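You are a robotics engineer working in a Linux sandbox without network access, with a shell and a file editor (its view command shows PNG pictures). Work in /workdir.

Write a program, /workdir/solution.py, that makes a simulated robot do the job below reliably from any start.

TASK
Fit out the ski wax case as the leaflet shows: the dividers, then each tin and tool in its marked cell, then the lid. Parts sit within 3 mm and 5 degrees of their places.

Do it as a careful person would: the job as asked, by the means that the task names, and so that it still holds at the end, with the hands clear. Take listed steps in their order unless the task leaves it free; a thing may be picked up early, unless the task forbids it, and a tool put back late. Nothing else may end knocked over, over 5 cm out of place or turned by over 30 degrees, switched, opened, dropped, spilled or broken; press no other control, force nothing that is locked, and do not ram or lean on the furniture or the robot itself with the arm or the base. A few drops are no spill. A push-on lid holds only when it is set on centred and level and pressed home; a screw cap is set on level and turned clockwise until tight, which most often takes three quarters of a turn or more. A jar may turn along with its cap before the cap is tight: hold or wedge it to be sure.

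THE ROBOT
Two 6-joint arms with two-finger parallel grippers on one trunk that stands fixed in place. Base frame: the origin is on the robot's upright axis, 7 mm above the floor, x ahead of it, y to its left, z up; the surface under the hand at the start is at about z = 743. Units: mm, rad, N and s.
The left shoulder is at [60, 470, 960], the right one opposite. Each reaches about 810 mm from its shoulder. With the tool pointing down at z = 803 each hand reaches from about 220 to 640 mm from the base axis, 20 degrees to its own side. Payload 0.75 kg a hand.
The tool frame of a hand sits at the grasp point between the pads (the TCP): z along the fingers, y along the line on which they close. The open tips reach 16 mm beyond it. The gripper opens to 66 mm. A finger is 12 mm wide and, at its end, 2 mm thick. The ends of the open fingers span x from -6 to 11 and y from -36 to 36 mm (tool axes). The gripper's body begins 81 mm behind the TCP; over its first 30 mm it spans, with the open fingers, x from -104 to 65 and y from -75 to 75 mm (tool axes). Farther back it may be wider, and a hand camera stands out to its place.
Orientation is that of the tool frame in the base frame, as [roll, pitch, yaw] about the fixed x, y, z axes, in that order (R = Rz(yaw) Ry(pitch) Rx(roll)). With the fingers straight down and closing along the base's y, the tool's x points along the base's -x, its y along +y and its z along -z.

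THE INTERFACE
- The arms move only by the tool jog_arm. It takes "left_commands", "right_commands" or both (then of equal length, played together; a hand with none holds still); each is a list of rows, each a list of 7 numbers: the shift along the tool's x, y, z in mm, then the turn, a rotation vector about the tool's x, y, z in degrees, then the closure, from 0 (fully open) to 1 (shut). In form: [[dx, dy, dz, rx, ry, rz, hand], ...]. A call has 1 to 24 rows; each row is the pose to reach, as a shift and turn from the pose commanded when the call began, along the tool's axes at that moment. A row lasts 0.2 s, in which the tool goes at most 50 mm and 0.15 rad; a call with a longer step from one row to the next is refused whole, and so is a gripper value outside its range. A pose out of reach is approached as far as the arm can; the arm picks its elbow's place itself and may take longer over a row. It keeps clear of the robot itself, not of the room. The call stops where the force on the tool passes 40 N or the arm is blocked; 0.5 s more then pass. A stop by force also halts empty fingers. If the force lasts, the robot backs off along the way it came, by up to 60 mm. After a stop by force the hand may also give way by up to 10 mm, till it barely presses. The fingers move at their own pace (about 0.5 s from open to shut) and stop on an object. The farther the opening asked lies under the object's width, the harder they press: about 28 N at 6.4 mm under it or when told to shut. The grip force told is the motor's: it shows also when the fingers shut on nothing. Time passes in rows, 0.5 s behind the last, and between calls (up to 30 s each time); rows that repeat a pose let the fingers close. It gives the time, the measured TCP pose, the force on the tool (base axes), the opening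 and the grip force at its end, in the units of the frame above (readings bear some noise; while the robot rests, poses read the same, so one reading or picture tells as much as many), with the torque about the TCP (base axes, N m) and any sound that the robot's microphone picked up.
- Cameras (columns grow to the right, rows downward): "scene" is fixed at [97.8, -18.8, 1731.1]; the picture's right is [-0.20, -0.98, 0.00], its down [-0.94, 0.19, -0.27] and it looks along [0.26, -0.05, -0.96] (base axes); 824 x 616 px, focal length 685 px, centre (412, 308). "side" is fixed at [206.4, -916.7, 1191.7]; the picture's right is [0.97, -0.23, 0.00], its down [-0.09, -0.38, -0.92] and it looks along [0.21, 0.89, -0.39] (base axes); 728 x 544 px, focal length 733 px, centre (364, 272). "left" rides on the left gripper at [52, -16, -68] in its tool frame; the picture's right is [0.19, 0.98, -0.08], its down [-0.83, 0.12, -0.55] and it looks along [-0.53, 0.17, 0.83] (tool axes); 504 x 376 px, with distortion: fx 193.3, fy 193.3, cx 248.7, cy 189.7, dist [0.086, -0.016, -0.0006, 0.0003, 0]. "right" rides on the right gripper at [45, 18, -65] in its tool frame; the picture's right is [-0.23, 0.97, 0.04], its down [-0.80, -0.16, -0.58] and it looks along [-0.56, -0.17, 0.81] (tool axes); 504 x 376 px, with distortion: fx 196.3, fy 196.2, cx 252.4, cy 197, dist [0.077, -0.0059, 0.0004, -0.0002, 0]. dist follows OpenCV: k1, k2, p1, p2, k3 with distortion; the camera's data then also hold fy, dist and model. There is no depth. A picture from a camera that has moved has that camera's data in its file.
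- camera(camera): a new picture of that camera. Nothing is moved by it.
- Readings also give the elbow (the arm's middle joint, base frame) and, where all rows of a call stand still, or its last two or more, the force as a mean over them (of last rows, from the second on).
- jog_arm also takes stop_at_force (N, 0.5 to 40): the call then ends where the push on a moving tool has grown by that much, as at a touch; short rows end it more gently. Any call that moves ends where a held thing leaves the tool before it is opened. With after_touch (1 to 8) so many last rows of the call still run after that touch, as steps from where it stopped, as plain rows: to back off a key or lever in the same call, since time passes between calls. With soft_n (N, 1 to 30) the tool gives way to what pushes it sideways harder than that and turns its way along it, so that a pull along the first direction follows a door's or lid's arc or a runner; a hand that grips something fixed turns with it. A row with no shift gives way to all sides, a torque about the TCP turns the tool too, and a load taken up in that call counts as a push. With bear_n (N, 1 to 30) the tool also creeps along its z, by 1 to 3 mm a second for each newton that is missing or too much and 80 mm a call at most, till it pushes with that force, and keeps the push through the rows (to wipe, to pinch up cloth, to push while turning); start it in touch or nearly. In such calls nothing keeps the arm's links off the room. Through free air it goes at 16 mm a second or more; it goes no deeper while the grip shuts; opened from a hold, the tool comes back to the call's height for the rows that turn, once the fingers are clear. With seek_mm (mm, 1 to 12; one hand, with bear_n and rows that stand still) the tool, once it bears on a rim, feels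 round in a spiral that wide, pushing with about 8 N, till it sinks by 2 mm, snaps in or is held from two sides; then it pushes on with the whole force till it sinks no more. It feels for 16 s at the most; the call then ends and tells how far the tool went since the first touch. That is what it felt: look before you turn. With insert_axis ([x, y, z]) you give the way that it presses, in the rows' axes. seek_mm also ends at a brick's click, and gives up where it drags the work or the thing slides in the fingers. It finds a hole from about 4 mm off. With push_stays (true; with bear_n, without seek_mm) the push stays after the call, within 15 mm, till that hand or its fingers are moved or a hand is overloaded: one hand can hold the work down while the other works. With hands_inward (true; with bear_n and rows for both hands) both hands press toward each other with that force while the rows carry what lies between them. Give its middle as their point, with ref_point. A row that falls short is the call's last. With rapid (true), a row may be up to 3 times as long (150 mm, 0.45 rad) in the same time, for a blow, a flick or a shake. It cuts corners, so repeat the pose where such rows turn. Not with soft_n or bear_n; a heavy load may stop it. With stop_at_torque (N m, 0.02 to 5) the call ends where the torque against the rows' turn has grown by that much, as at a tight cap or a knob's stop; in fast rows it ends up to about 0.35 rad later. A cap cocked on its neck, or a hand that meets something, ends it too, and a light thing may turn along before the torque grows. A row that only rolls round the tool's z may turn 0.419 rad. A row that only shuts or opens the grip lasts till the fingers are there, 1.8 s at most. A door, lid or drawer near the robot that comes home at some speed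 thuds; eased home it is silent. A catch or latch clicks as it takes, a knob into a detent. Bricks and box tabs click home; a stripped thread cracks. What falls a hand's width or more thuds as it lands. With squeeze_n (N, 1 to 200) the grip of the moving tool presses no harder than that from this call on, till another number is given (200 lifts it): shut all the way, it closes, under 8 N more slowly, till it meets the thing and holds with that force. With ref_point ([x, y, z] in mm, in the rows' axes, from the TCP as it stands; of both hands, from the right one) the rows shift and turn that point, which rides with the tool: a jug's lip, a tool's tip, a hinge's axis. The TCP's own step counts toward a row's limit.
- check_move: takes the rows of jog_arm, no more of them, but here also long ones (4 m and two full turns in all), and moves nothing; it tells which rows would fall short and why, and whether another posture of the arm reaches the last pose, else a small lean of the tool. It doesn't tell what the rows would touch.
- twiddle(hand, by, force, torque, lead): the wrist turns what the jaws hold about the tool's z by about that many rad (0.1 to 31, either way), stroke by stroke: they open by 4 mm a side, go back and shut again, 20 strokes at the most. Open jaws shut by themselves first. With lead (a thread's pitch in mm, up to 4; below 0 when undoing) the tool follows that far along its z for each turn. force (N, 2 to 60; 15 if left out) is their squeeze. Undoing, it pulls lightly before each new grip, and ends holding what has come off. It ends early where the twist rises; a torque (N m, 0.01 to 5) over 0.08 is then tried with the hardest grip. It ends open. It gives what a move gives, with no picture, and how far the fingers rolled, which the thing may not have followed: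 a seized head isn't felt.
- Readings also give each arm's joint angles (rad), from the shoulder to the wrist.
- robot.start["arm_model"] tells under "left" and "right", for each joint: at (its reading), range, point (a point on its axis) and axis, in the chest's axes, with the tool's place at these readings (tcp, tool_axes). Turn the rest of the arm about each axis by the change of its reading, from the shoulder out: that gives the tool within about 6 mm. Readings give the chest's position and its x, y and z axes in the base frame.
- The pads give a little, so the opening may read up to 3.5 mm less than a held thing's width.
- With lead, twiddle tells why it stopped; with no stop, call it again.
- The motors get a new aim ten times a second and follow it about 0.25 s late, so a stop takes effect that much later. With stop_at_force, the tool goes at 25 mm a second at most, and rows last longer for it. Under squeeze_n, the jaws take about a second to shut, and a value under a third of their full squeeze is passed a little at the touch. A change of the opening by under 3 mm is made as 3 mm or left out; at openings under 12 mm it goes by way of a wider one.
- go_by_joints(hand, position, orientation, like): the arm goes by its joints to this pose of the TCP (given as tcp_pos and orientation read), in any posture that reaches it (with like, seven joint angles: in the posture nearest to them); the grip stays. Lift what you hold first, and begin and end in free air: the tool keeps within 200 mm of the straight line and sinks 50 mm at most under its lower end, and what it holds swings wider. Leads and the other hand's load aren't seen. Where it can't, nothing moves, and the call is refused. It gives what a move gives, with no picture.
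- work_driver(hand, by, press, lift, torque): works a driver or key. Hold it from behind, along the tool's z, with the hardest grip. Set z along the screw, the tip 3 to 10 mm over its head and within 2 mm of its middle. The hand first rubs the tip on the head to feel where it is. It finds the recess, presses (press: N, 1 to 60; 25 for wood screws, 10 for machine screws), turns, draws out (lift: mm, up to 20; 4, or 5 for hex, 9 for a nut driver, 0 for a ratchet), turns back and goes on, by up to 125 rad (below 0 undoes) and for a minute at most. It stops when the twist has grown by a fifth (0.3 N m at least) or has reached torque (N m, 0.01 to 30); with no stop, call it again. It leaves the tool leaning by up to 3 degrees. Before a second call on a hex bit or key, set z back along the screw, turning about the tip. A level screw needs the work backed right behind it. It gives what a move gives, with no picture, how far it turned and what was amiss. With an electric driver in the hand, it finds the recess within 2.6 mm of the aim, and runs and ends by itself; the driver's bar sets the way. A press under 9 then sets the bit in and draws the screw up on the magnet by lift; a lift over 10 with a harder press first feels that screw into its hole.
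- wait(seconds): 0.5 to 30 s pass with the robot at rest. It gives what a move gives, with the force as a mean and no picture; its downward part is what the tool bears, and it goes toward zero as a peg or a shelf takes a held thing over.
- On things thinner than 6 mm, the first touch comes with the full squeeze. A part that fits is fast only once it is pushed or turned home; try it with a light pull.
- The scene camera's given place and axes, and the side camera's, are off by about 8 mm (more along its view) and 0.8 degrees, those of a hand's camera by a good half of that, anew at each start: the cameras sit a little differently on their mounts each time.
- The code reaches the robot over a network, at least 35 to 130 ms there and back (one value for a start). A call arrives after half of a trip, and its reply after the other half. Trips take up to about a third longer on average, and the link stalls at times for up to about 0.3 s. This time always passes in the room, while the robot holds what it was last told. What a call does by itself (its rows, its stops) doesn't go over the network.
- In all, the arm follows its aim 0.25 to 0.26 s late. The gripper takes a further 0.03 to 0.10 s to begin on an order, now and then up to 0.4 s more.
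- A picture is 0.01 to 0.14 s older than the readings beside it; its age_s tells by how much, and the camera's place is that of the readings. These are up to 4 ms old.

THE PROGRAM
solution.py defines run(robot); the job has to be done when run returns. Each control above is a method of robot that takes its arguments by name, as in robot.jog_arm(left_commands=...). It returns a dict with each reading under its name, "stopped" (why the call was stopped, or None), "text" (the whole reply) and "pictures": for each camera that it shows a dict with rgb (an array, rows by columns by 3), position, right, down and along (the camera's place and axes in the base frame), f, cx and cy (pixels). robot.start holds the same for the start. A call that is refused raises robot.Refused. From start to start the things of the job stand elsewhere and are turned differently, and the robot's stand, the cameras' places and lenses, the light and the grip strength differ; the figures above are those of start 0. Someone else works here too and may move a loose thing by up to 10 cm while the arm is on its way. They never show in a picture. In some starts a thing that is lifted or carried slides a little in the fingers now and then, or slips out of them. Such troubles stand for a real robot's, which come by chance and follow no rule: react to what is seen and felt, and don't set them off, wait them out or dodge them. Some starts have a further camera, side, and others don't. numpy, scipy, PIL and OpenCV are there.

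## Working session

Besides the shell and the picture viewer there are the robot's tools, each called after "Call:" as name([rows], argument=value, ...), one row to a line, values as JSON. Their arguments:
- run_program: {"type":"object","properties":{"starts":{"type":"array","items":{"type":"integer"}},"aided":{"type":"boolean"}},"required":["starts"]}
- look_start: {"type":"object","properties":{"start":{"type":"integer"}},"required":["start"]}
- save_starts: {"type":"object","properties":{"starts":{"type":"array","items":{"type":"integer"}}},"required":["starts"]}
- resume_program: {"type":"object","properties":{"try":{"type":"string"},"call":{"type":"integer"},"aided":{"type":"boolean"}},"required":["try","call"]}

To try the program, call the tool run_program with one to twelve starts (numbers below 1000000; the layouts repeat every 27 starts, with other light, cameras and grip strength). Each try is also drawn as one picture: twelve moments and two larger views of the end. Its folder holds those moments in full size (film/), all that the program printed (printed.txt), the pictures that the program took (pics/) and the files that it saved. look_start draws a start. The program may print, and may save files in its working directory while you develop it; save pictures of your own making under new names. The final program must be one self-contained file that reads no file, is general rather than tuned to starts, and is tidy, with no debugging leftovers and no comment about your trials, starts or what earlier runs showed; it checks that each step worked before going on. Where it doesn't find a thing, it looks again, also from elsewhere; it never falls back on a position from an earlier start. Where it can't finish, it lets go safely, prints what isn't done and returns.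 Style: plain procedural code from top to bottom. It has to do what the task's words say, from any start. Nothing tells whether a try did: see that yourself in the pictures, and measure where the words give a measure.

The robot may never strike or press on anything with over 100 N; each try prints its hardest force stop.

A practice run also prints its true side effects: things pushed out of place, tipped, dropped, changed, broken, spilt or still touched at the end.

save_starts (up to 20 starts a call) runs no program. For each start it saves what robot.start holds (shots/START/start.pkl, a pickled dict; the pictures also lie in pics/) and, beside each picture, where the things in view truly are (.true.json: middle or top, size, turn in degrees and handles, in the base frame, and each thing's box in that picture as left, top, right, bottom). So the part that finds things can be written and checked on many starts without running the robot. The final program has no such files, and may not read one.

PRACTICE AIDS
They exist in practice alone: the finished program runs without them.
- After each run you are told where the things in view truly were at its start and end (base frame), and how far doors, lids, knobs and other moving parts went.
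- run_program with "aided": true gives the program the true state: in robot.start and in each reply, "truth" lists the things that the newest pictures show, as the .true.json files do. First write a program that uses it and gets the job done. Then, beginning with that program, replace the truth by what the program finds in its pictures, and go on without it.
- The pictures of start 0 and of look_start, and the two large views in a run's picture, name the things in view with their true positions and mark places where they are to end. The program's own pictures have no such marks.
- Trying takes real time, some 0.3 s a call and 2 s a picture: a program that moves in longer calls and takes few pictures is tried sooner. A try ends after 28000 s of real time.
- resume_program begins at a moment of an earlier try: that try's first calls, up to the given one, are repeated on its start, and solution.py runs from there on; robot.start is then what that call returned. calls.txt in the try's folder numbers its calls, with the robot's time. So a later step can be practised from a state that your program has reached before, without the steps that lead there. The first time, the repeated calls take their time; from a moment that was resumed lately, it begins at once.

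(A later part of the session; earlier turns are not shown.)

View /workdir/runs/038_start1004/film.png

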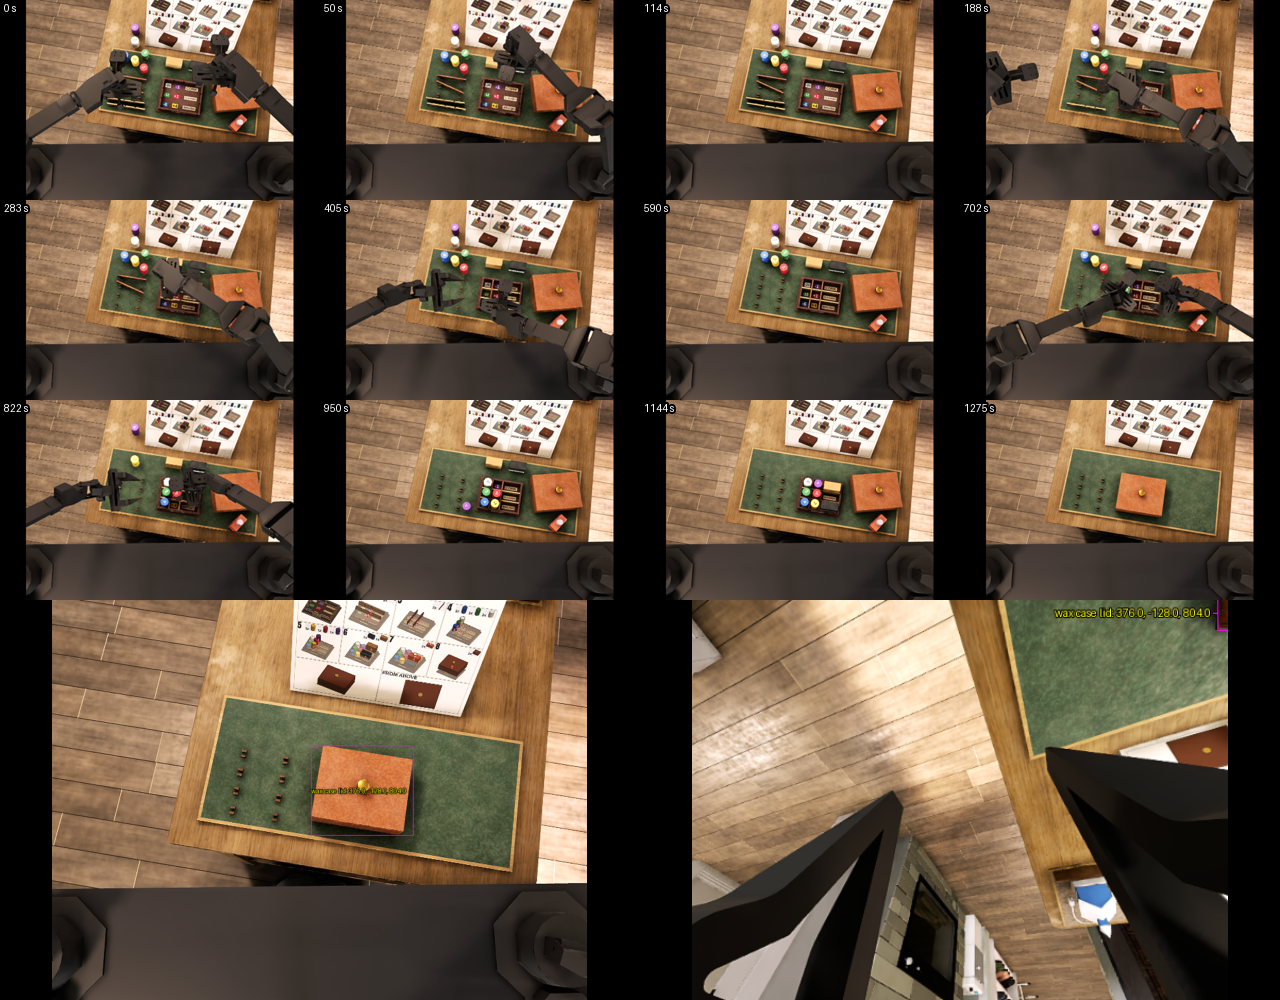

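```bash
cd /workdir; md5sum solution.py dev/final_v39.py runs/038_start1000/solution.py; cat > dev/seq.py <<'E'
import glob,os,itertools,cv2,numpy as np
ims=[]
for d in sorted(glob.glob('/workdir/runs/038_start*')):
    F=sorted(glob.glob(d+'/pics/*.png'),key=lambda f:int(os.path.basename(f).split('_')[0]));o=[];cur='';S=[]
    for f in F:
        n,c=os.path.basename(f)[:-4].split('_')
        if c=='scene': o.append('%d%s'%(len(cur),'' if len(set(cur))>1 else '-')+('@'+n if len(cur)==3 or len(set(cur))>1 and len(cur)<12 else ''));cur='';S.append(f)
        else: cur+=c[0]
    print(d[-4:],' '.join(o))
    a=cv2.resize(cv2.imread(S[-1]),(330,247),interpolation=cv2.INTER_AREA);b=cv2.resize(cv2.imread(sorted(glob.glob(d+'/film/11_*'))[0]),(330,247),interpolation=cv2.INTER_AREA)
    ims.append(cv2.putText(np.hstack([a,b]),d[-4:],(4,16),0,.55,(0,255,255),2))
cv2.imwrite('/workdir/v/ends038.png',np.vstack([np.hstack(ims[i:i+3]) for i in range(0,12,3)]))
E
python dev/seq.py
```

```text
4e777494fd5fe7cbd80484cb8c21044a  solution.py
4e777494fd5fe7cbd80484cb8c21044a  dev/final_v39.py
4e777494fd5fe7cbd80484cb8c21044a  runs/038_start1000/solution.py
1000 0- 3@003 20 0- 15 2- 19 15 6- 17 13 13 13 13 13 13 2- 6- 5@619 15 13 13 13
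1002 0- 3@003 20 0- 2- 17 15 21 6- 19 13 13 13 13 13 6- 15 13 13 13 7@760
1004 0- 3@003 20 0- 2- 15 17 15 19 3-@352 15 13 13 13 13 13 6- 15 13 13 15
1006 0- 3@003 20 0- 15 15 17 17 13 13 13 13 13 13 13 13 13
1008 0- 3@003 20 0- 2- 17 15 15 15 13 13 13 13 13 13 13 13 13 2-
1010 0- 3@003 20 0- 2- 17 15 15 15 13 13 13 13 13 13 13 13 13
1012 0- 3@003 20 0- 2- 17 19 19 21 13 2- 13 13 13 13 13 13 6- 13 13
1014 0- 3@003 20 0- 2- 21 17 15 17 13 13 13 13 13 3-@534 15 13 2- 17 2- 13
1016 0- 3@003 20 0- 2- 19 15 17 15 13 2- 13 2- 13 13 13 13 4- 8- 15 6- 13 2- 13
1018 0- 3@003 20 0- 3-@075 15 19 15 19 13 13 13 13 13 13 15 14 13
1020 0- 3@003 20 0- 2- 21 17 15 15 15 15 8- 15 13 13 3-@554 8- 15 13 13 13
1022 0- 3@003 20 0- 2- 21 23 15 17 13 13 13 13 13 13 13 13 13
```

View /workdir/v/ends038.png

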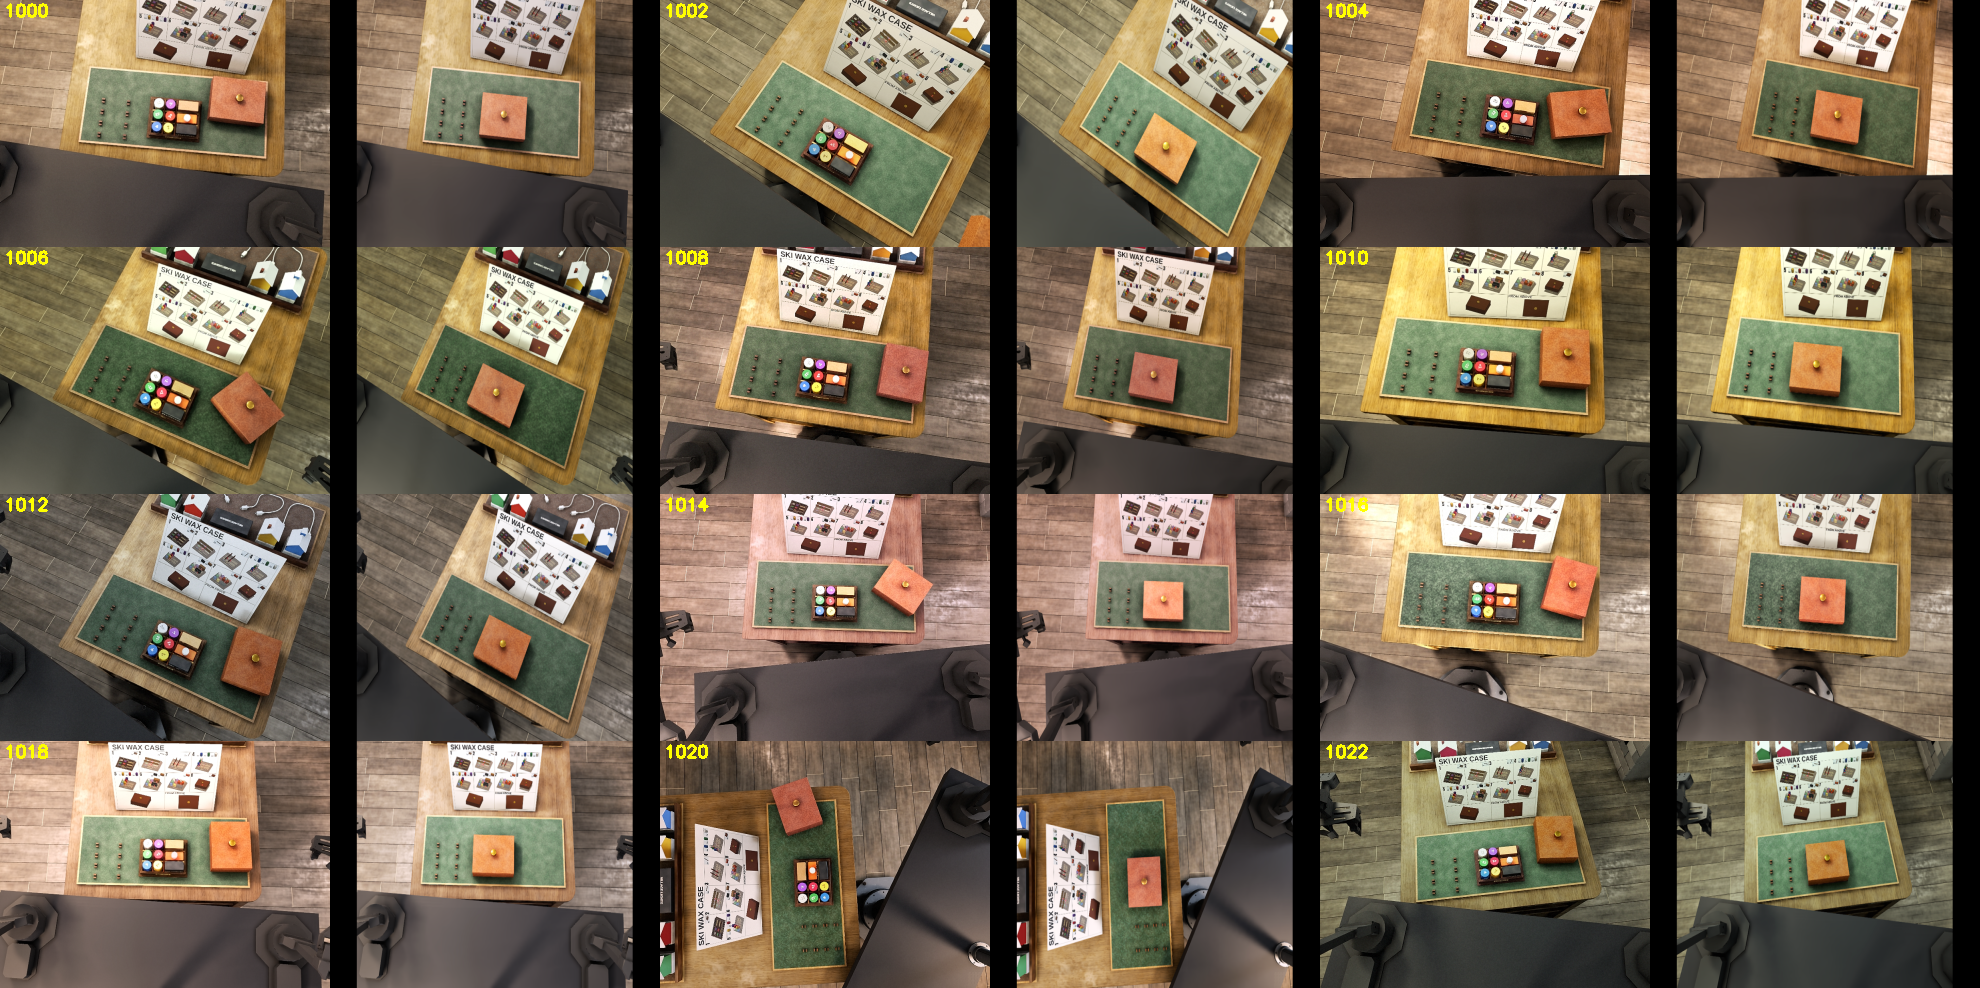

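```bash
cd /workdir && md5sum solution.py dev/final_v39.py && wc -l solution.py && grep -nE "open\(|np\.load|pickle|imwrite|\.save\(|truth|start [0-9]|trial|debug" solution.py | head; ls runs | tail -15; ls runs/038_start1004 ; ls runs/038_start1004/pics | sed -n 1,400p | tr '\n' ' '
```

```text
4e777494fd5fe7cbd80484cb8c21044a  solution.py
4e777494fd5fe7cbd80484cb8c21044a  dev/final_v39.py
1848 solution.py
038_start1000
038_start1002
038_start1004
038_start1006
038_start1008
038_start1010
038_start1012
038_start1014
038_start1016
038_start1018
038_start1020
038_start1022
mock_start0
mock_start44
mock_start74
calls.txt
film
film.png
pics
printed.txt
solution.py
000_left.json 000_left.png 000_right.json 000_right.png 000_scene.json 000_scene.png 000_side.json 000_side.png 003_scene.json 003_scene.png 006_left.json 006_left.png 008_left.json 008_left.png 011_left.json 011_left.png 013_left.json 013_left.png 016_left.json 016_left.png 018_left.json 018_left.png 021_left.json 021_left.png 023_left.json 023_left.png 026_left.json 026_left.png 028_left.json 028_left.png 035_right.json 035_right.png 037_right.json 037_right.png 040_right.json 040_right.png 042_right.json 042_right.png 045_right.json 045_right.png 047_right.json 047_right.png 050_right.json 050_right.png 052_right.json 052_right.png 055_right.json 055_right.png 057_right.json 057_right.png 061_scene.json 061_scene.png 062_scene.json 062_scene.png 065_right.json 065_right.png 067_right.json 067_right.png 073_scene.json 073_scene.png 077_right.json 077_right.png 079_right.json 079_right.png 081_right.json 081_right.png 094_right.json 094_right.png 095_left.json 095_left.png 098_right.json 098_right.png 099_left.json 099_left.png 109_right.json 109_right.png 110_left.json 110_left.png 112_right.json 112_right.png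 113_left.json 113_left.png 116_right.json 116_right.png 117_left.json 117_left.png 123_right.json 123_right.png 124_left.json 124_left.png 132_scene.json 132_scene.png 134_right.json 134_right.png 136_right.json 136_right.png 141_right.json 141_right.png 153_right.json 153_right.png 154_left.json 154_left.png 156_right.json 156_right.png 157_left.json 157_left.png 162_right.json 162_right.png 163_left.json 163_left.png 170_right.json 170_right.png 171_left.json 171_left.png 173_right.json 173_right.png 174_left.json 174_left.png 177_right.json 177_right.png 178_left.json 178_left.png 183_right.json 183_right.png 184_left.json 184_left.png 192_scene.json 192_scene.png 194_right.json 194_right.png 196_right.json 196_right.png 198_right.json 198_right.png 209_right.json 209_right.png 210_left.json 210_left.png 213_right.json 213_right.png 214_left.json 214_left.png 223_right.json 223_right.png 224_left.json 224_left.png 226_right.json 226_right.png 227_left.json 227_left.png 230_right.json 230_right.png 231_left.json 231_left.png 237_right.json 237_right.png 238_left.json 238_left.png 244_scene.json 244_scene.png 246_right.json 246_right.png 248_right.json 248_right.png 250_right.json 250_right.png 262_right.json 262_right.png 263_left.json 263_left.png 265_right.json 265_right.png 266_left.json 266_left.png 276_right.json 276_right.png 277_left.json 277_left.png 287_right.json 287_right.png 288_left.json 288_left.png 299_right.json 299_right.png 300_left.json 300_left.png 309_right.json 309_right.png 310_left.json 310_left.png 316_right.json 316_right.png 317_left.json 317_left.png 328_right.json 328_right.png 329_left.json 329_left.png 337_scene.json 337_scene.png 339_right.json 339_right.png 341_right.json 341_right.png 349_right.json 349_right.png 352_scene.json 352_scene.png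 354_right.json 354_right.png 356_right.json 356_right.png 358_right.json 358_right.png 366_right.json 366_right.png 367_left.json 367_left.png 369_right.json 369_right.png 370_left.json 370_left.png 379_right.json 379_right.png 380_left.json 380_left.png 382_right.json 382_right.png 383_left.json 383_left.png 385_right.json 385_right.png 386_left.json 386_left.png 393_right.json 393_right.png 394_left.json 394_left.png 399_scene.json 399_scene.png 403_left.json 403_left.png 405_left.json 405_left.png 408_left.json 408_left.png 417_left.json 417_left.png 418_right.json 418_right.png 420_left.json 420_left.png 421_right.json 421_right.png 423_left.json 423_left.png 424_right.json 424_right.png 426_left.json 426_left.png 427_right.json 427_right.png 438_left.json 438_left.png 439_right.json 439_right.png 447_scene.json 447_scene.png 449_left.json 449_left.png 451_left.json 451_left.png 453_left.json 453_left.png 462_left.json 462_left.png 463_right.json 463_right.png 465_left.json 465_left.png 466_right.json 466_right.png 468_left.json 468_left.png 470_right.json 470_right.png 472_left.json 472_left.png 473_right.json 473_right.png 478_left.json 478_left.png 479_right.json 479_right.png 484_scene.json 484_scene.png 486_left.json 486_left.png 488_left.json 488_left.png 490_left.json 490_left.png 498_left.json 498_left.png 499_right.json 499_right.png 501_left.json 501_left.png 502_right.json 502_right.png 504_left.json 504_left.png 505_right.json 505_right.png 507_left.json 507_left.png 508_right.json 508_right.png 516_left.json 516_left.png 517_right.json 517_right.png 522_scene.json 522_scene.png 524_right.json 524_right.png 526_right.json 526_right.png 528_right.json 528_right.png 536_right.json 536_right.png 537_left.json 537_left.png 539_right.json 539_right.png 540_left.json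 540_left.png 542_right.json 542_right.png 543_left.json 543_left.png 545_right.json 545_right.png 546_left.json 546_left.png 561_right.json 561_right.png 562_left.json 562_left.png 567_scene.json 567_scene.png 569_left.json 569_left.png 571_left.json 571_left.png 573_left.json 573_left.png 581_left.json 581_left.png 582_right.json 582_right.png 584_left.json 584_left.png 585_right.json 585_right.png 587_left.json 587_left.png 588_right.json 588_right.png 590_left.json 590_left.png 591_right.json 591_right.png 596_left.json 596_left.png 597_right.json 597_right.png 604_scene.json 604_scene.png 606_left.json 606_left.png 608_left.json 608_left.png 611_left.json 611_left.png 622_left.json 622_left.png 624_left.json 624_left.png 632_left.json 632_left.png 636_scene.json 636_scene.png 638_left.json 638_left.png 642_left.json 642_left.png 646_right.json 646_right.png 
```

```bash
cd /workdir && sed -n 330,375p runs/038_start1004/calls.txt | cut -c1-220; cat runs/038_start1004/printed.txt | head -40
```

```text
330 553.0 s camera
331 553.1 s camera
332 554.2 s go_by_joints
333 555.1 s go_by_joints
334 556.0 s go_by_joints
335 556.9 s go_by_joints
336 557.8 s go_by_joints
337 558.7 s go_by_joints
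338 559.6 s go_by_joints
339 562.4 s jog_arm
340 562.5 s camera
341 562.6 s camera
342 566.4 s jog_arm
343 566.6 s camera
344 566.7 s camera
345 571.5 s jog_arm
346 571.6 s camera
347 571.8 s camera
348 572.7 s jog_arm
349 573.9 s jog_arm
350 575.8 s jog_arm
351 577.0 s jog_arm
352 578.4 s jog_arm
353 578.6 s camera
354 578.7 s camera
355 583.9 s jog_arm
356 584.8 s go_by_joints
357 589.2 s jog_arm
358 590.1 s go_by_joints
359 590.2 s camera
360 596.3 s jog_arm
361 601.7 s jog_arm
362 604.0 s jog_arm
363 604.1 s camera
364 605.7 s jog_arm
365 605.8 s camera
366 607.5 s jog_arm
367 608.4 s jog_arm
368 608.5 s camera
369 610.8 s jog_arm
370 611.9 s jog_arm
371 613.1 s jog_arm
372 614.3 s jog_arm
373 615.8 s jog_arm
374 618.6 s jog_arm
375 623.5 s jog_arm
The case is fitted out and closed.
```

```bash
cd /workdir && cat > /tmp/empty.py <<'E'
import glob, os, cv2, numpy as np
cases=[(1004,352),(1014,534),(1018,75),(1020,554)]
rows=[]
for s,n in cases:
    d=f'runs/038_start{s}/pics'
    fs=sorted(glob.glob(d+'/*.png'))
    idx=[i for i,f in enumerate(fs) if os.path.basename(f)==f'{n:03d}_scene.png'][0]
    j=idx-1
    while 'scene' not in fs[j]: j-=1
    seq=fs[j:idx+1]
    print(s,[os.path.basename(f) for f in seq])
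    hand=[f for f in seq if 'scene' not in f][-2:]
    ims=[]
    for f in [seq[0]]+hand+[seq[-1]]:
        im=cv2.imread(f)
        if 'scene' in f:
            im=im[110:440,190:630]
        im=cv2.resize(im,(480,360))
        cv2.putText(im,f'{s} {os.path.basename(f)}',(5,18),0,0.55,(0,0,255),2)
        ims.append(im)
    rows.append(np.hstack(ims))
cv2.imwrite('v/empty038.png',np.vstack(rows))
E
python /tmp/empty.py
```

```text
1004 ['337_scene.png', '339_right.png', '341_right.png', '349_right.png', '352_scene.png']
1014 ['516_scene.png', '518_left.png', '520_left.png', '522_left.png', '534_scene.png']
1018 ['062_scene.png', '065_left.png', '068_left.png', '070_left.png', '075_scene.png']
1020 ['539_scene.png', '541_left.png', '543_left.png', '545_left.png', '554_scene.png']
```

View /workdir/v/empty038.png

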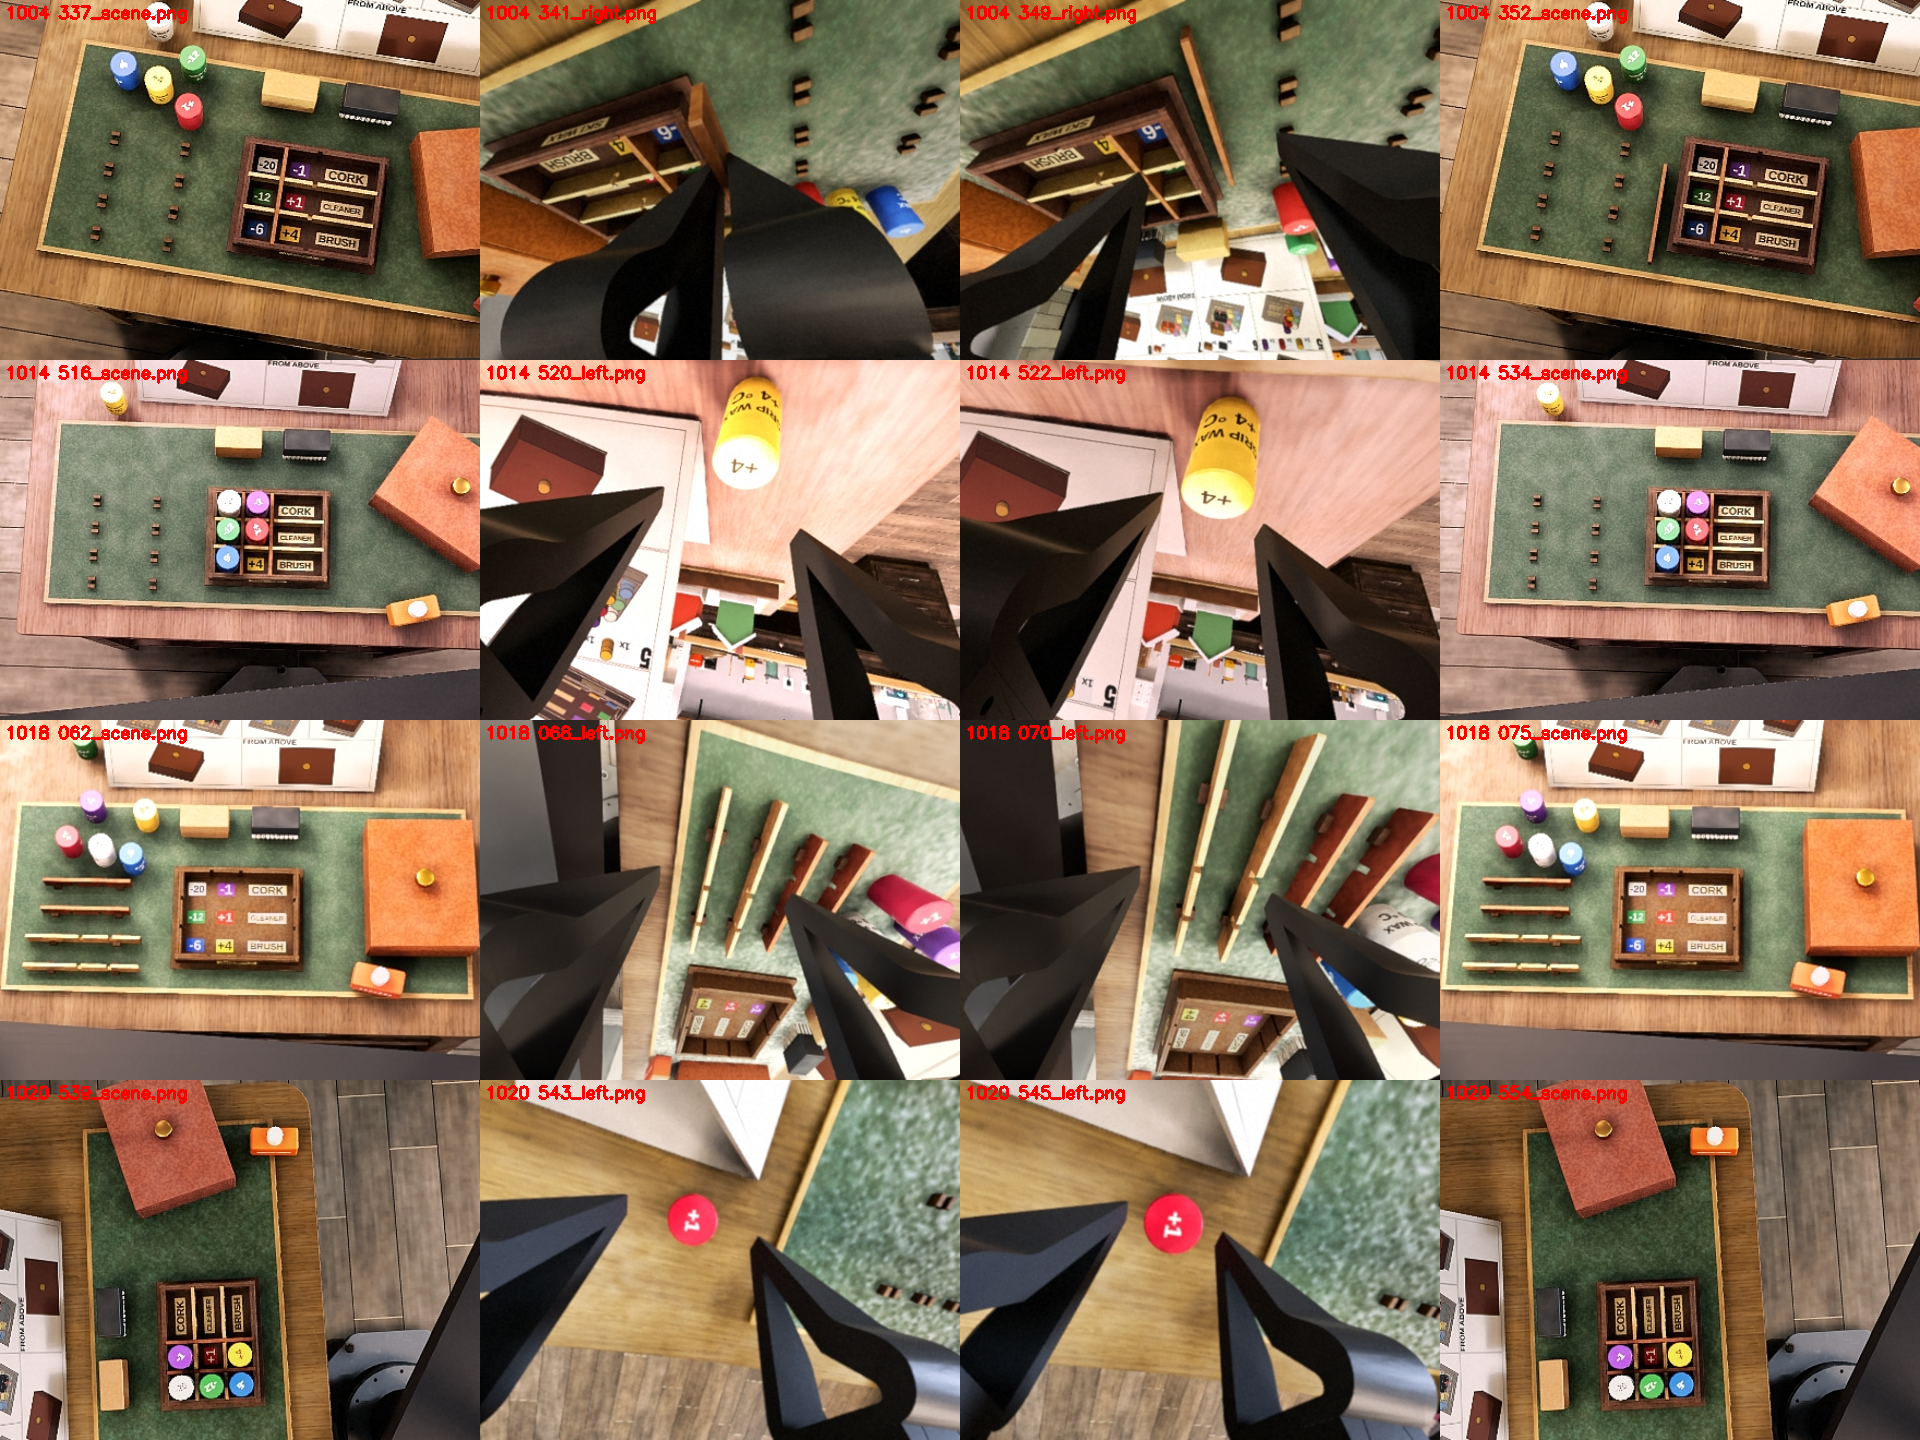

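```bash
cd /workdir && cat runs/038_start1014/pics/522_left.json | head -c 900; echo; cat > /tmp/seq.py <<'E'
import glob, os, sys
for s,a,b in [(1014,516,560),(1018,62,100),(1020,539,580),(1004,244,400)]:
    d=f'runs/038_start{s}'
    fs=[os.path.basename(f) for f in sorted(glob.glob(d+'/pics/*.png')) if not os.path.basename(f).startswith('000')]
    calls=[l.split() for l in open(d+'/calls.txt') if l.split() and l.split()[0].isdigit()]
    k=0; out=[]; on=False
    for c in calls:
        name=c[3]
        if name=='camera':
            f=fs[k]; k+=1
            n=int(f[:3])
            if n>=a: on=True
            if n>b: break
            name=f[:-4]
        if on: out.append(f'{c[0]}:{name}@{c[1]}')
    print(s,' '.join(out)); print()
E
python /tmp/seq.py; grep -n "^def " solution.py
```

```text
{"position": [588.5, 259.7, 873.0], "right": [0.1625, 0.9722, -0.1684], "down": [0.4908, 0.0684, 0.8687], "along": [0.8561, -0.2238, -0.466], "f": 215.8, "cx": 248.9, "cy": 188.0, "fy": 215.8, "dist": [0.0784, -0.0308, -0.0001, 0.0001, 0], "model": "radial", "age_s": 0.019}
1014 476:516_scene@719.0 477:jog_arm@723.6 478:518_left@723.7 479:jog_arm@725.5 480:520_left@725.6 481:jog_arm@727.0 482:522_left@727.0 483:jog_arm@729.3 484:jog_arm@730.2 485:jog_arm@731.0 486:jog_arm@731.7 487:jog_arm@732.5 488:jog_arm@733.7 489:jog_arm@734.8 490:jog_arm@736.8 491:go_by_joints@737.6 492:jog_arm@742.4 493:go_by_joints@743.1 494:534_scene@743.2 495:jog_arm@749.3 496:536_left@749.4 497:jog_arm@753.4 498:go_by_joints@754.2 499:jog_arm@759.6 500:jog_arm@762.9 501:541_left@763.0 502:jog_arm@768.0 503:543_left@768.1 504:jog_arm@769.8 505:545_left@769.9 506:jog_arm@771.3 507:547_left@771.4 508:jog_arm@773.9 509:jog_arm@774.8 510:jog_arm@776.0 511:jog_arm@777.2 512:jog_arm@778.8 513:jog_arm@783.4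 514:jog_arm@787.8 515:556_left@787.9 516:557_right@788.0 517:jog_arm@793.5 518:559_left@793.6 519:560_right@793.7 520:jog_arm@797.0

1018 51:062_scene@89.0 52:jog_arm@104.4 53:065_left@104.5 54:jog_arm@112.4 55:068_left@112.5 56:jog_arm@114.1 57:070_left@114.2 58:jog_arm@115.5 59:jog_arm@119.3 60:go_by_joints@120.1 61:075_scene@120.2 62:jog_arm@129.4 63:jog_arm@130.7 64:079_left@130.8 65:jog_arm@132.4 66:081_left@132.5 67:jog_arm@134.5 68:083_left@134.6 69:jog_arm@136.7 70:jog_arm@137.5 71:jog_arm@138.7 72:jog_arm@139.8 73:jog_arm@141.2 74:jog_arm@146.6 75:jog_arm@148.8 76:jog_arm@154.2 77:jog_arm@157.6 78:096_left@157.7 79:097_right@157.8 80:jog_arm@163.4 81:099_left@163.5 82:100_right@163.6 83:go_by_joints@164.6 84:go_by_joints@165.4 85:go_by_joints@166.3 86:go_by_joints@167.1 87:go_by_joints@168.0 88:go_by_joints@168.8 89:go_by_joints@169.7 90:go_by_joints@170.6 91:go_by_joints@171.4 92:go_by_joints@172.3 93:go_by_joints@173.1 94:jog_arm@176.0

1020 495:539_scene@780.8 496:jog_arm@792.4 497:541_left@792.4 498:jog_arm@794.0 499:543_left@794.0 500:jog_arm@795.4 501:545_left@795.4 502:jog_arm@797.9 503:jog_arm@799.0 504:jog_arm@800.1 505:jog_arm@801.7 506:jog_arm@802.8 507:go_by_joints@803.6 508:jog_arm@808.3 509:go_by_joints@809.1 510:554_scene@809.1 511:jog_arm@815.9 512:556_left@815.9 513:jog_arm@821.3 514:jog_arm@826.6 515:jog_arm@827.4 516:560_left@827.4 517:jog_arm@837.1 518:jog_arm@840.2 519:563_left@840.3 520:jog_arm@841.9 521:565_left@841.9 522:jog_arm@843.4 523:567_left@843.4 524:jog_arm@846.0 525:jog_arm@847.2 526:jog_arm@848.3 527:jog_arm@849.7 528:jog_arm@855.1 529:jog_arm@859.2 530:575_left@859.2 531:jog_arm@860.7 532:577_left@860.7 533:jog_arm@862.9 534:jog_arm@864.4 535:jog_arm@865.6 536:jog_arm@867.3 537:jog_arm@868.5 538:jog_arm@869.4

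1004 211:244_scene@364.6 212:jog_arm@370.5 213:246_right@370.6 214:jog_arm@372.5 215:248_right@372.6 216:jog_arm@374.4 217:250_right@374.5 218:jog_arm@376.6 219:jog_arm@377.6 220:jog_arm@378.7 221:jog_arm@379.7 222:jog_arm@380.6 223:jog_arm@381.8 224:jog_arm@383.1 225:jog_arm@384.5 226:jog_arm@390.0 227:jog_arm@394.9 228:262_right@395.0 229:263_left@395.1 230:jog_arm@400.7 231:265_right@400.8 232:266_left@401.0 233:go_by_joints@402.0 234:go_by_joints@402.9 235:go_by_joints@403.8 236:go_by_joints@404.7 237:go_by_joints@405.6 238:go_by_joints@406.6 239:go_by_joints@407.4 240:jog_arm@410.2 241:276_right@410.4 242:277_left@410.5 243:jog_arm@412.3 244:go_by_joints@413.1 245:go_by_joints@414.0 246:go_by_joints@414.9 247:go_by_joints@415.8 248:go_by_joints@416.7 249:go_by_joints@417.6 250:go_by_joints@418.5 251:jog_arm@423.9 252:287_right@424.1 253:288_left@424.2 254:jog_arm@426.1 255:go_by_joints@427.0 256:go_by_joints@427.9 257:go_by_joints@428.8 258:go_by_joints@429.7 259:go_by_joints@430.6 260:go_by_joints@431.6 261:go_by_joints@432.4 262:jog_arm@437.9 263:299_right@438.0 264:300_left@438.1 265:jog_arm@440.0 266:go_by_joints@440.9 267:go_by_joints@441.8 268:go_by_joints@442.7 269:go_by_joints@443.7 270:go_by_joints@444.5 271:jog_arm@450.0 272:309_right@450.1 273:310_left@450.2 274:jog_arm@452.1 275:go_by_joints@452.9 276:go_by_joints@453.8 277:go_by_joints@454.6 278:jog_arm@460.1 279:316_right@460.2 280:317_left@460.3 281:jog_arm@462.1 282:go_by_joints@462.9 283:go_by_joints@463.9 284:go_by_joints@464.8 285:go_by_joints@465.7 286:go_by_joints@466.6 287:go_by_joints@467.5 288:go_by_joints@468.4 289:jog_arm@473.8 290:328_right@473.9 291:329_left@474.0 292:jog_arm@475.8 293:jog_arm@478.8 294:jog_arm@479.7 295:jog_arm@484.8 296:go_by_joints@485.6 297:jog_arm@490.1 298:go_by_joints@490.9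 299:337_scene@491.0 300:jog_arm@496.9 301:339_right@497.1 302:jog_arm@498.6 303:341_right@498.7 304:jog_arm@500.9 305:jog_arm@502.8 306:jog_arm@503.8 307:jog_arm@505.0 308:jog_arm@506.8 309:jog_arm@508.0 310:jog_arm@509.3 311:349_right@509.4 312:jog_arm@514.5 313:go_by_joints@515.4 314:352_scene@515.5 315:jog_arm@528.6 316:354_right@528.7 317:jog_arm@530.3 318:356_right@530.4 319:jog_arm@532.8 320:358_right@532.9 321:jog_arm@535.2 322:jog_arm@536.4 323:jog_arm@537.7 324:jog_arm@539.3 325:jog_arm@542.1 326:jog_arm@547.0 327:366_right@547.1 328:367_left@547.2 329:jog_arm@552.9 330:369_right@553.0 331:370_left@553.1 332:go_by_joints@554.2 333:go_by_joints@555.1 334:go_by_joints@556.0 335:go_by_joints@556.9 336:go_by_joints@557.8 337:go_by_joints@558.7 338:go_by_joints@559.6 339:jog_arm@562.4 340:379_right@562.5 341:380_left@562.6 342:jog_arm@566.4 343:382_right@566.6 344:383_left@566.7 345:jog_arm@571.5 346:385_right@571.6 347:386_left@571.8 348:jog_arm@572.7 349:jog_arm@573.9 350:jog_arm@575.8 351:jog_arm@577.0 352:jog_arm@578.4 353:393_right@578.6 354:394_left@578.7 355:jog_arm@583.9 356:go_by_joints@584.8 357:jog_arm@589.2 358:go_by_joints@590.1 359:399_scene@590.2 360:jog_arm@596.3 361:jog_arm@601.7 362:jog_arm@604.0

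23:def norm(v):
27:def unit(v):
31:def shift(x=0.0, y=0.0, z=0.0):
38:def turn(axis, angle):
46:def twist(v):
52:def untwist(T):
56:def apply(T, points):
61:def nudged(T, v):
66:def heading(T):
70:def angle_between(A, B):
74:def grid(*axes):
105:def box(x0, x1, y0, y1, z0, z1, colour=''):
109:def block(length, width, z0, z1, colour=''):
113:def cylinder(radius, z0, z1, colour=''):
118:def between(half, gaps, width=6.2):
123:def depth_outside(shape, points):
128:def make_shape(scale, prisms, prints=(), pitch=4.5, rounding=0.0):
169:def make_shapes(scale):
194:def case_labels():
201:def camera_pose(picture):
208:def make_view(picture, T, gains=1.0):
217:def project(view, points):
228:def sample(image, pixels, mode=cv2.INTER_LINEAR):
235:def is_free(view, pixels):
239:def mask_out(view, corners, hem=9):
248:def in_sight(view, points, things):
263:def likeness(rgb, colour, lit=1):
277:def mark_backdrop(view, board, things):
303:def visible_edges(view, thing, others):
320:def edge_profiles(view, thing, others, reach):
334:def all_profiles(views, thing, others, reach):
338:def saturate(slope):
342:def fit(views, thing, others, spread, axes=np.eye(3)):
383:def colour_match(views, thing, others):
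401:def edge_match(views, thing, others):
412:def overflow(view, thing, others):
426:def rectify(view, T, half, step):
434:def find_labels(view, T, radius, turns, scale):
455:def outline_candidates(view, thing, rest, frame, half):
519:def forward(q):
525:def backward(T, least_bend=0.0):
537:def weight_torque(q):
546:def joint_error(arm, q):
550:def tool_pose(arm, q=None):
556:def joints_for(arm, T):
561:def joint_room(q):
565:def camera_mount(arm):
569:def make_arm(start, name, side):
577:def take_readings(job, reply):
588:def go_by_joints(job, arm, q):
603:def send(job, arm, commands):
625:def friction(q):
632:def follow(job, arm, path):
644:def line(A, B, step):
651:def move(job, arm, T, step=20, within=None):
662:def dip(job, arm, distance):
667:def set_fingers(job, arm, opening):
672:def hand_view(job, arm):
680:def placed_hand_view(arm, picture, q):
687:def scene_view(job):
694:def other_arm(job, arm):
698:def joint_places(arm, q):
704:def mask_arm(view, arm):
716:def arm_balls(arm, q):
723:def arms_apart(arm, q, other, other_q):
729:def looking_poses(arm, target, distances, slants, ahead):
739:def level(T, z):
743:def set_scale(job, scale):
750:def solve_arms(job, arms):
767:def sight_case(job, arm, q, picture):
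778:def register_scene(job, view):
800:def white_balance(job, views):
811:def ground_under(job, T):
817:def lowest(thing):
821:def others_than(job, thing):
825:def overlaps(a, b):
834:def over_case(job, T, margin=0):
838:def fallen_poses(kind):
842:def weigh(job, views, thing, T, spread):
861:def plausibility(job, thing, T):
868:def new_guesses(job, views, thing, rest):
892:def best_together(options):
907:def sure_match(thing):
912:def survey(job, views):
948:def hand_points(opening):
957:def room(job, points, margins, things):
968:def symmetries(thing):
972:def nearest_twin(thing, T, like):
977:def seat(job, thing):
983:def grasp_family(job, thing, frame, width, places, depths, turns, leans):
999:def grasps(job, thing):
1019:def posture_cost(arm, poses):
1031:def finger_room(job, thing, T, width, gaps=(7, 4.5, 3)):
1044:def plan_carry(job, thing, goals, stops=()):
1083:def plan_handover(job, giver):
1106:def free_stops(job, view, thing):
1130:def travel(job, arm, T):
1149:def park(job, arm):
1156:def aim_camera(job, arm, target, slants, dislike, other_postures):
1172:def park_both(job):
1177:def stand_by(job, arm, goal):
1190:def glance(job, target, slants, side=Z):
1200:def parked_joints(arm):
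1204:def parking_swing(job, arm, picture):
1218:def calibration_postures(job, arm):
1230:def spot_case(job, picture, lowering):
1244:def calibrate(job):
1286:def look_over(job):
1301:def look_closer(job, view, thing):
1312:def find_case(job, view):
1332:def filled_case(job):
1348:def tied_to_case(job, view, spread):
1355:def move_case(job, T):
1364:def notch_evidence(job, views, thing):
1379:def resting_poses(job, thing, tilt):
1391:def refine(job, views, thing):
1426:def inspect(job, thing):
1446:def approach(job, plan):
1480:def pick(job, plan):
1497:def rise(job, arm, z):
1502:def work_loose(job, arm):
1512:def still_held(arm):
1518:def track_held(job, arm, views):
1543:def watch(job, arm, thing):
1562:def height_over(thing, goal):
1567:def sink(job, arm, goal, height, sway=0.0, step=2.5):
1577:def line_up(job, arm, goal, height, within):
1596:def measure(job, arm):
1605:def insert(job, arm, cell):
1645:def centre_in_cell(job, arm, cell):
1653:def let_go(job, arm, opening):
1665:def check_seat(job, views, thing):
1680:def put_in(job, plan):
1700:def put_down(job, plan):
1718:def put_back(job, arm):
1725:def hand_over(job, plan):
1758:def choose_carry(job, view, things):
1788:def fit_out(job):
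1814:def finish(job):
1825:def new_job(robot):
1837:def run(robot):
```

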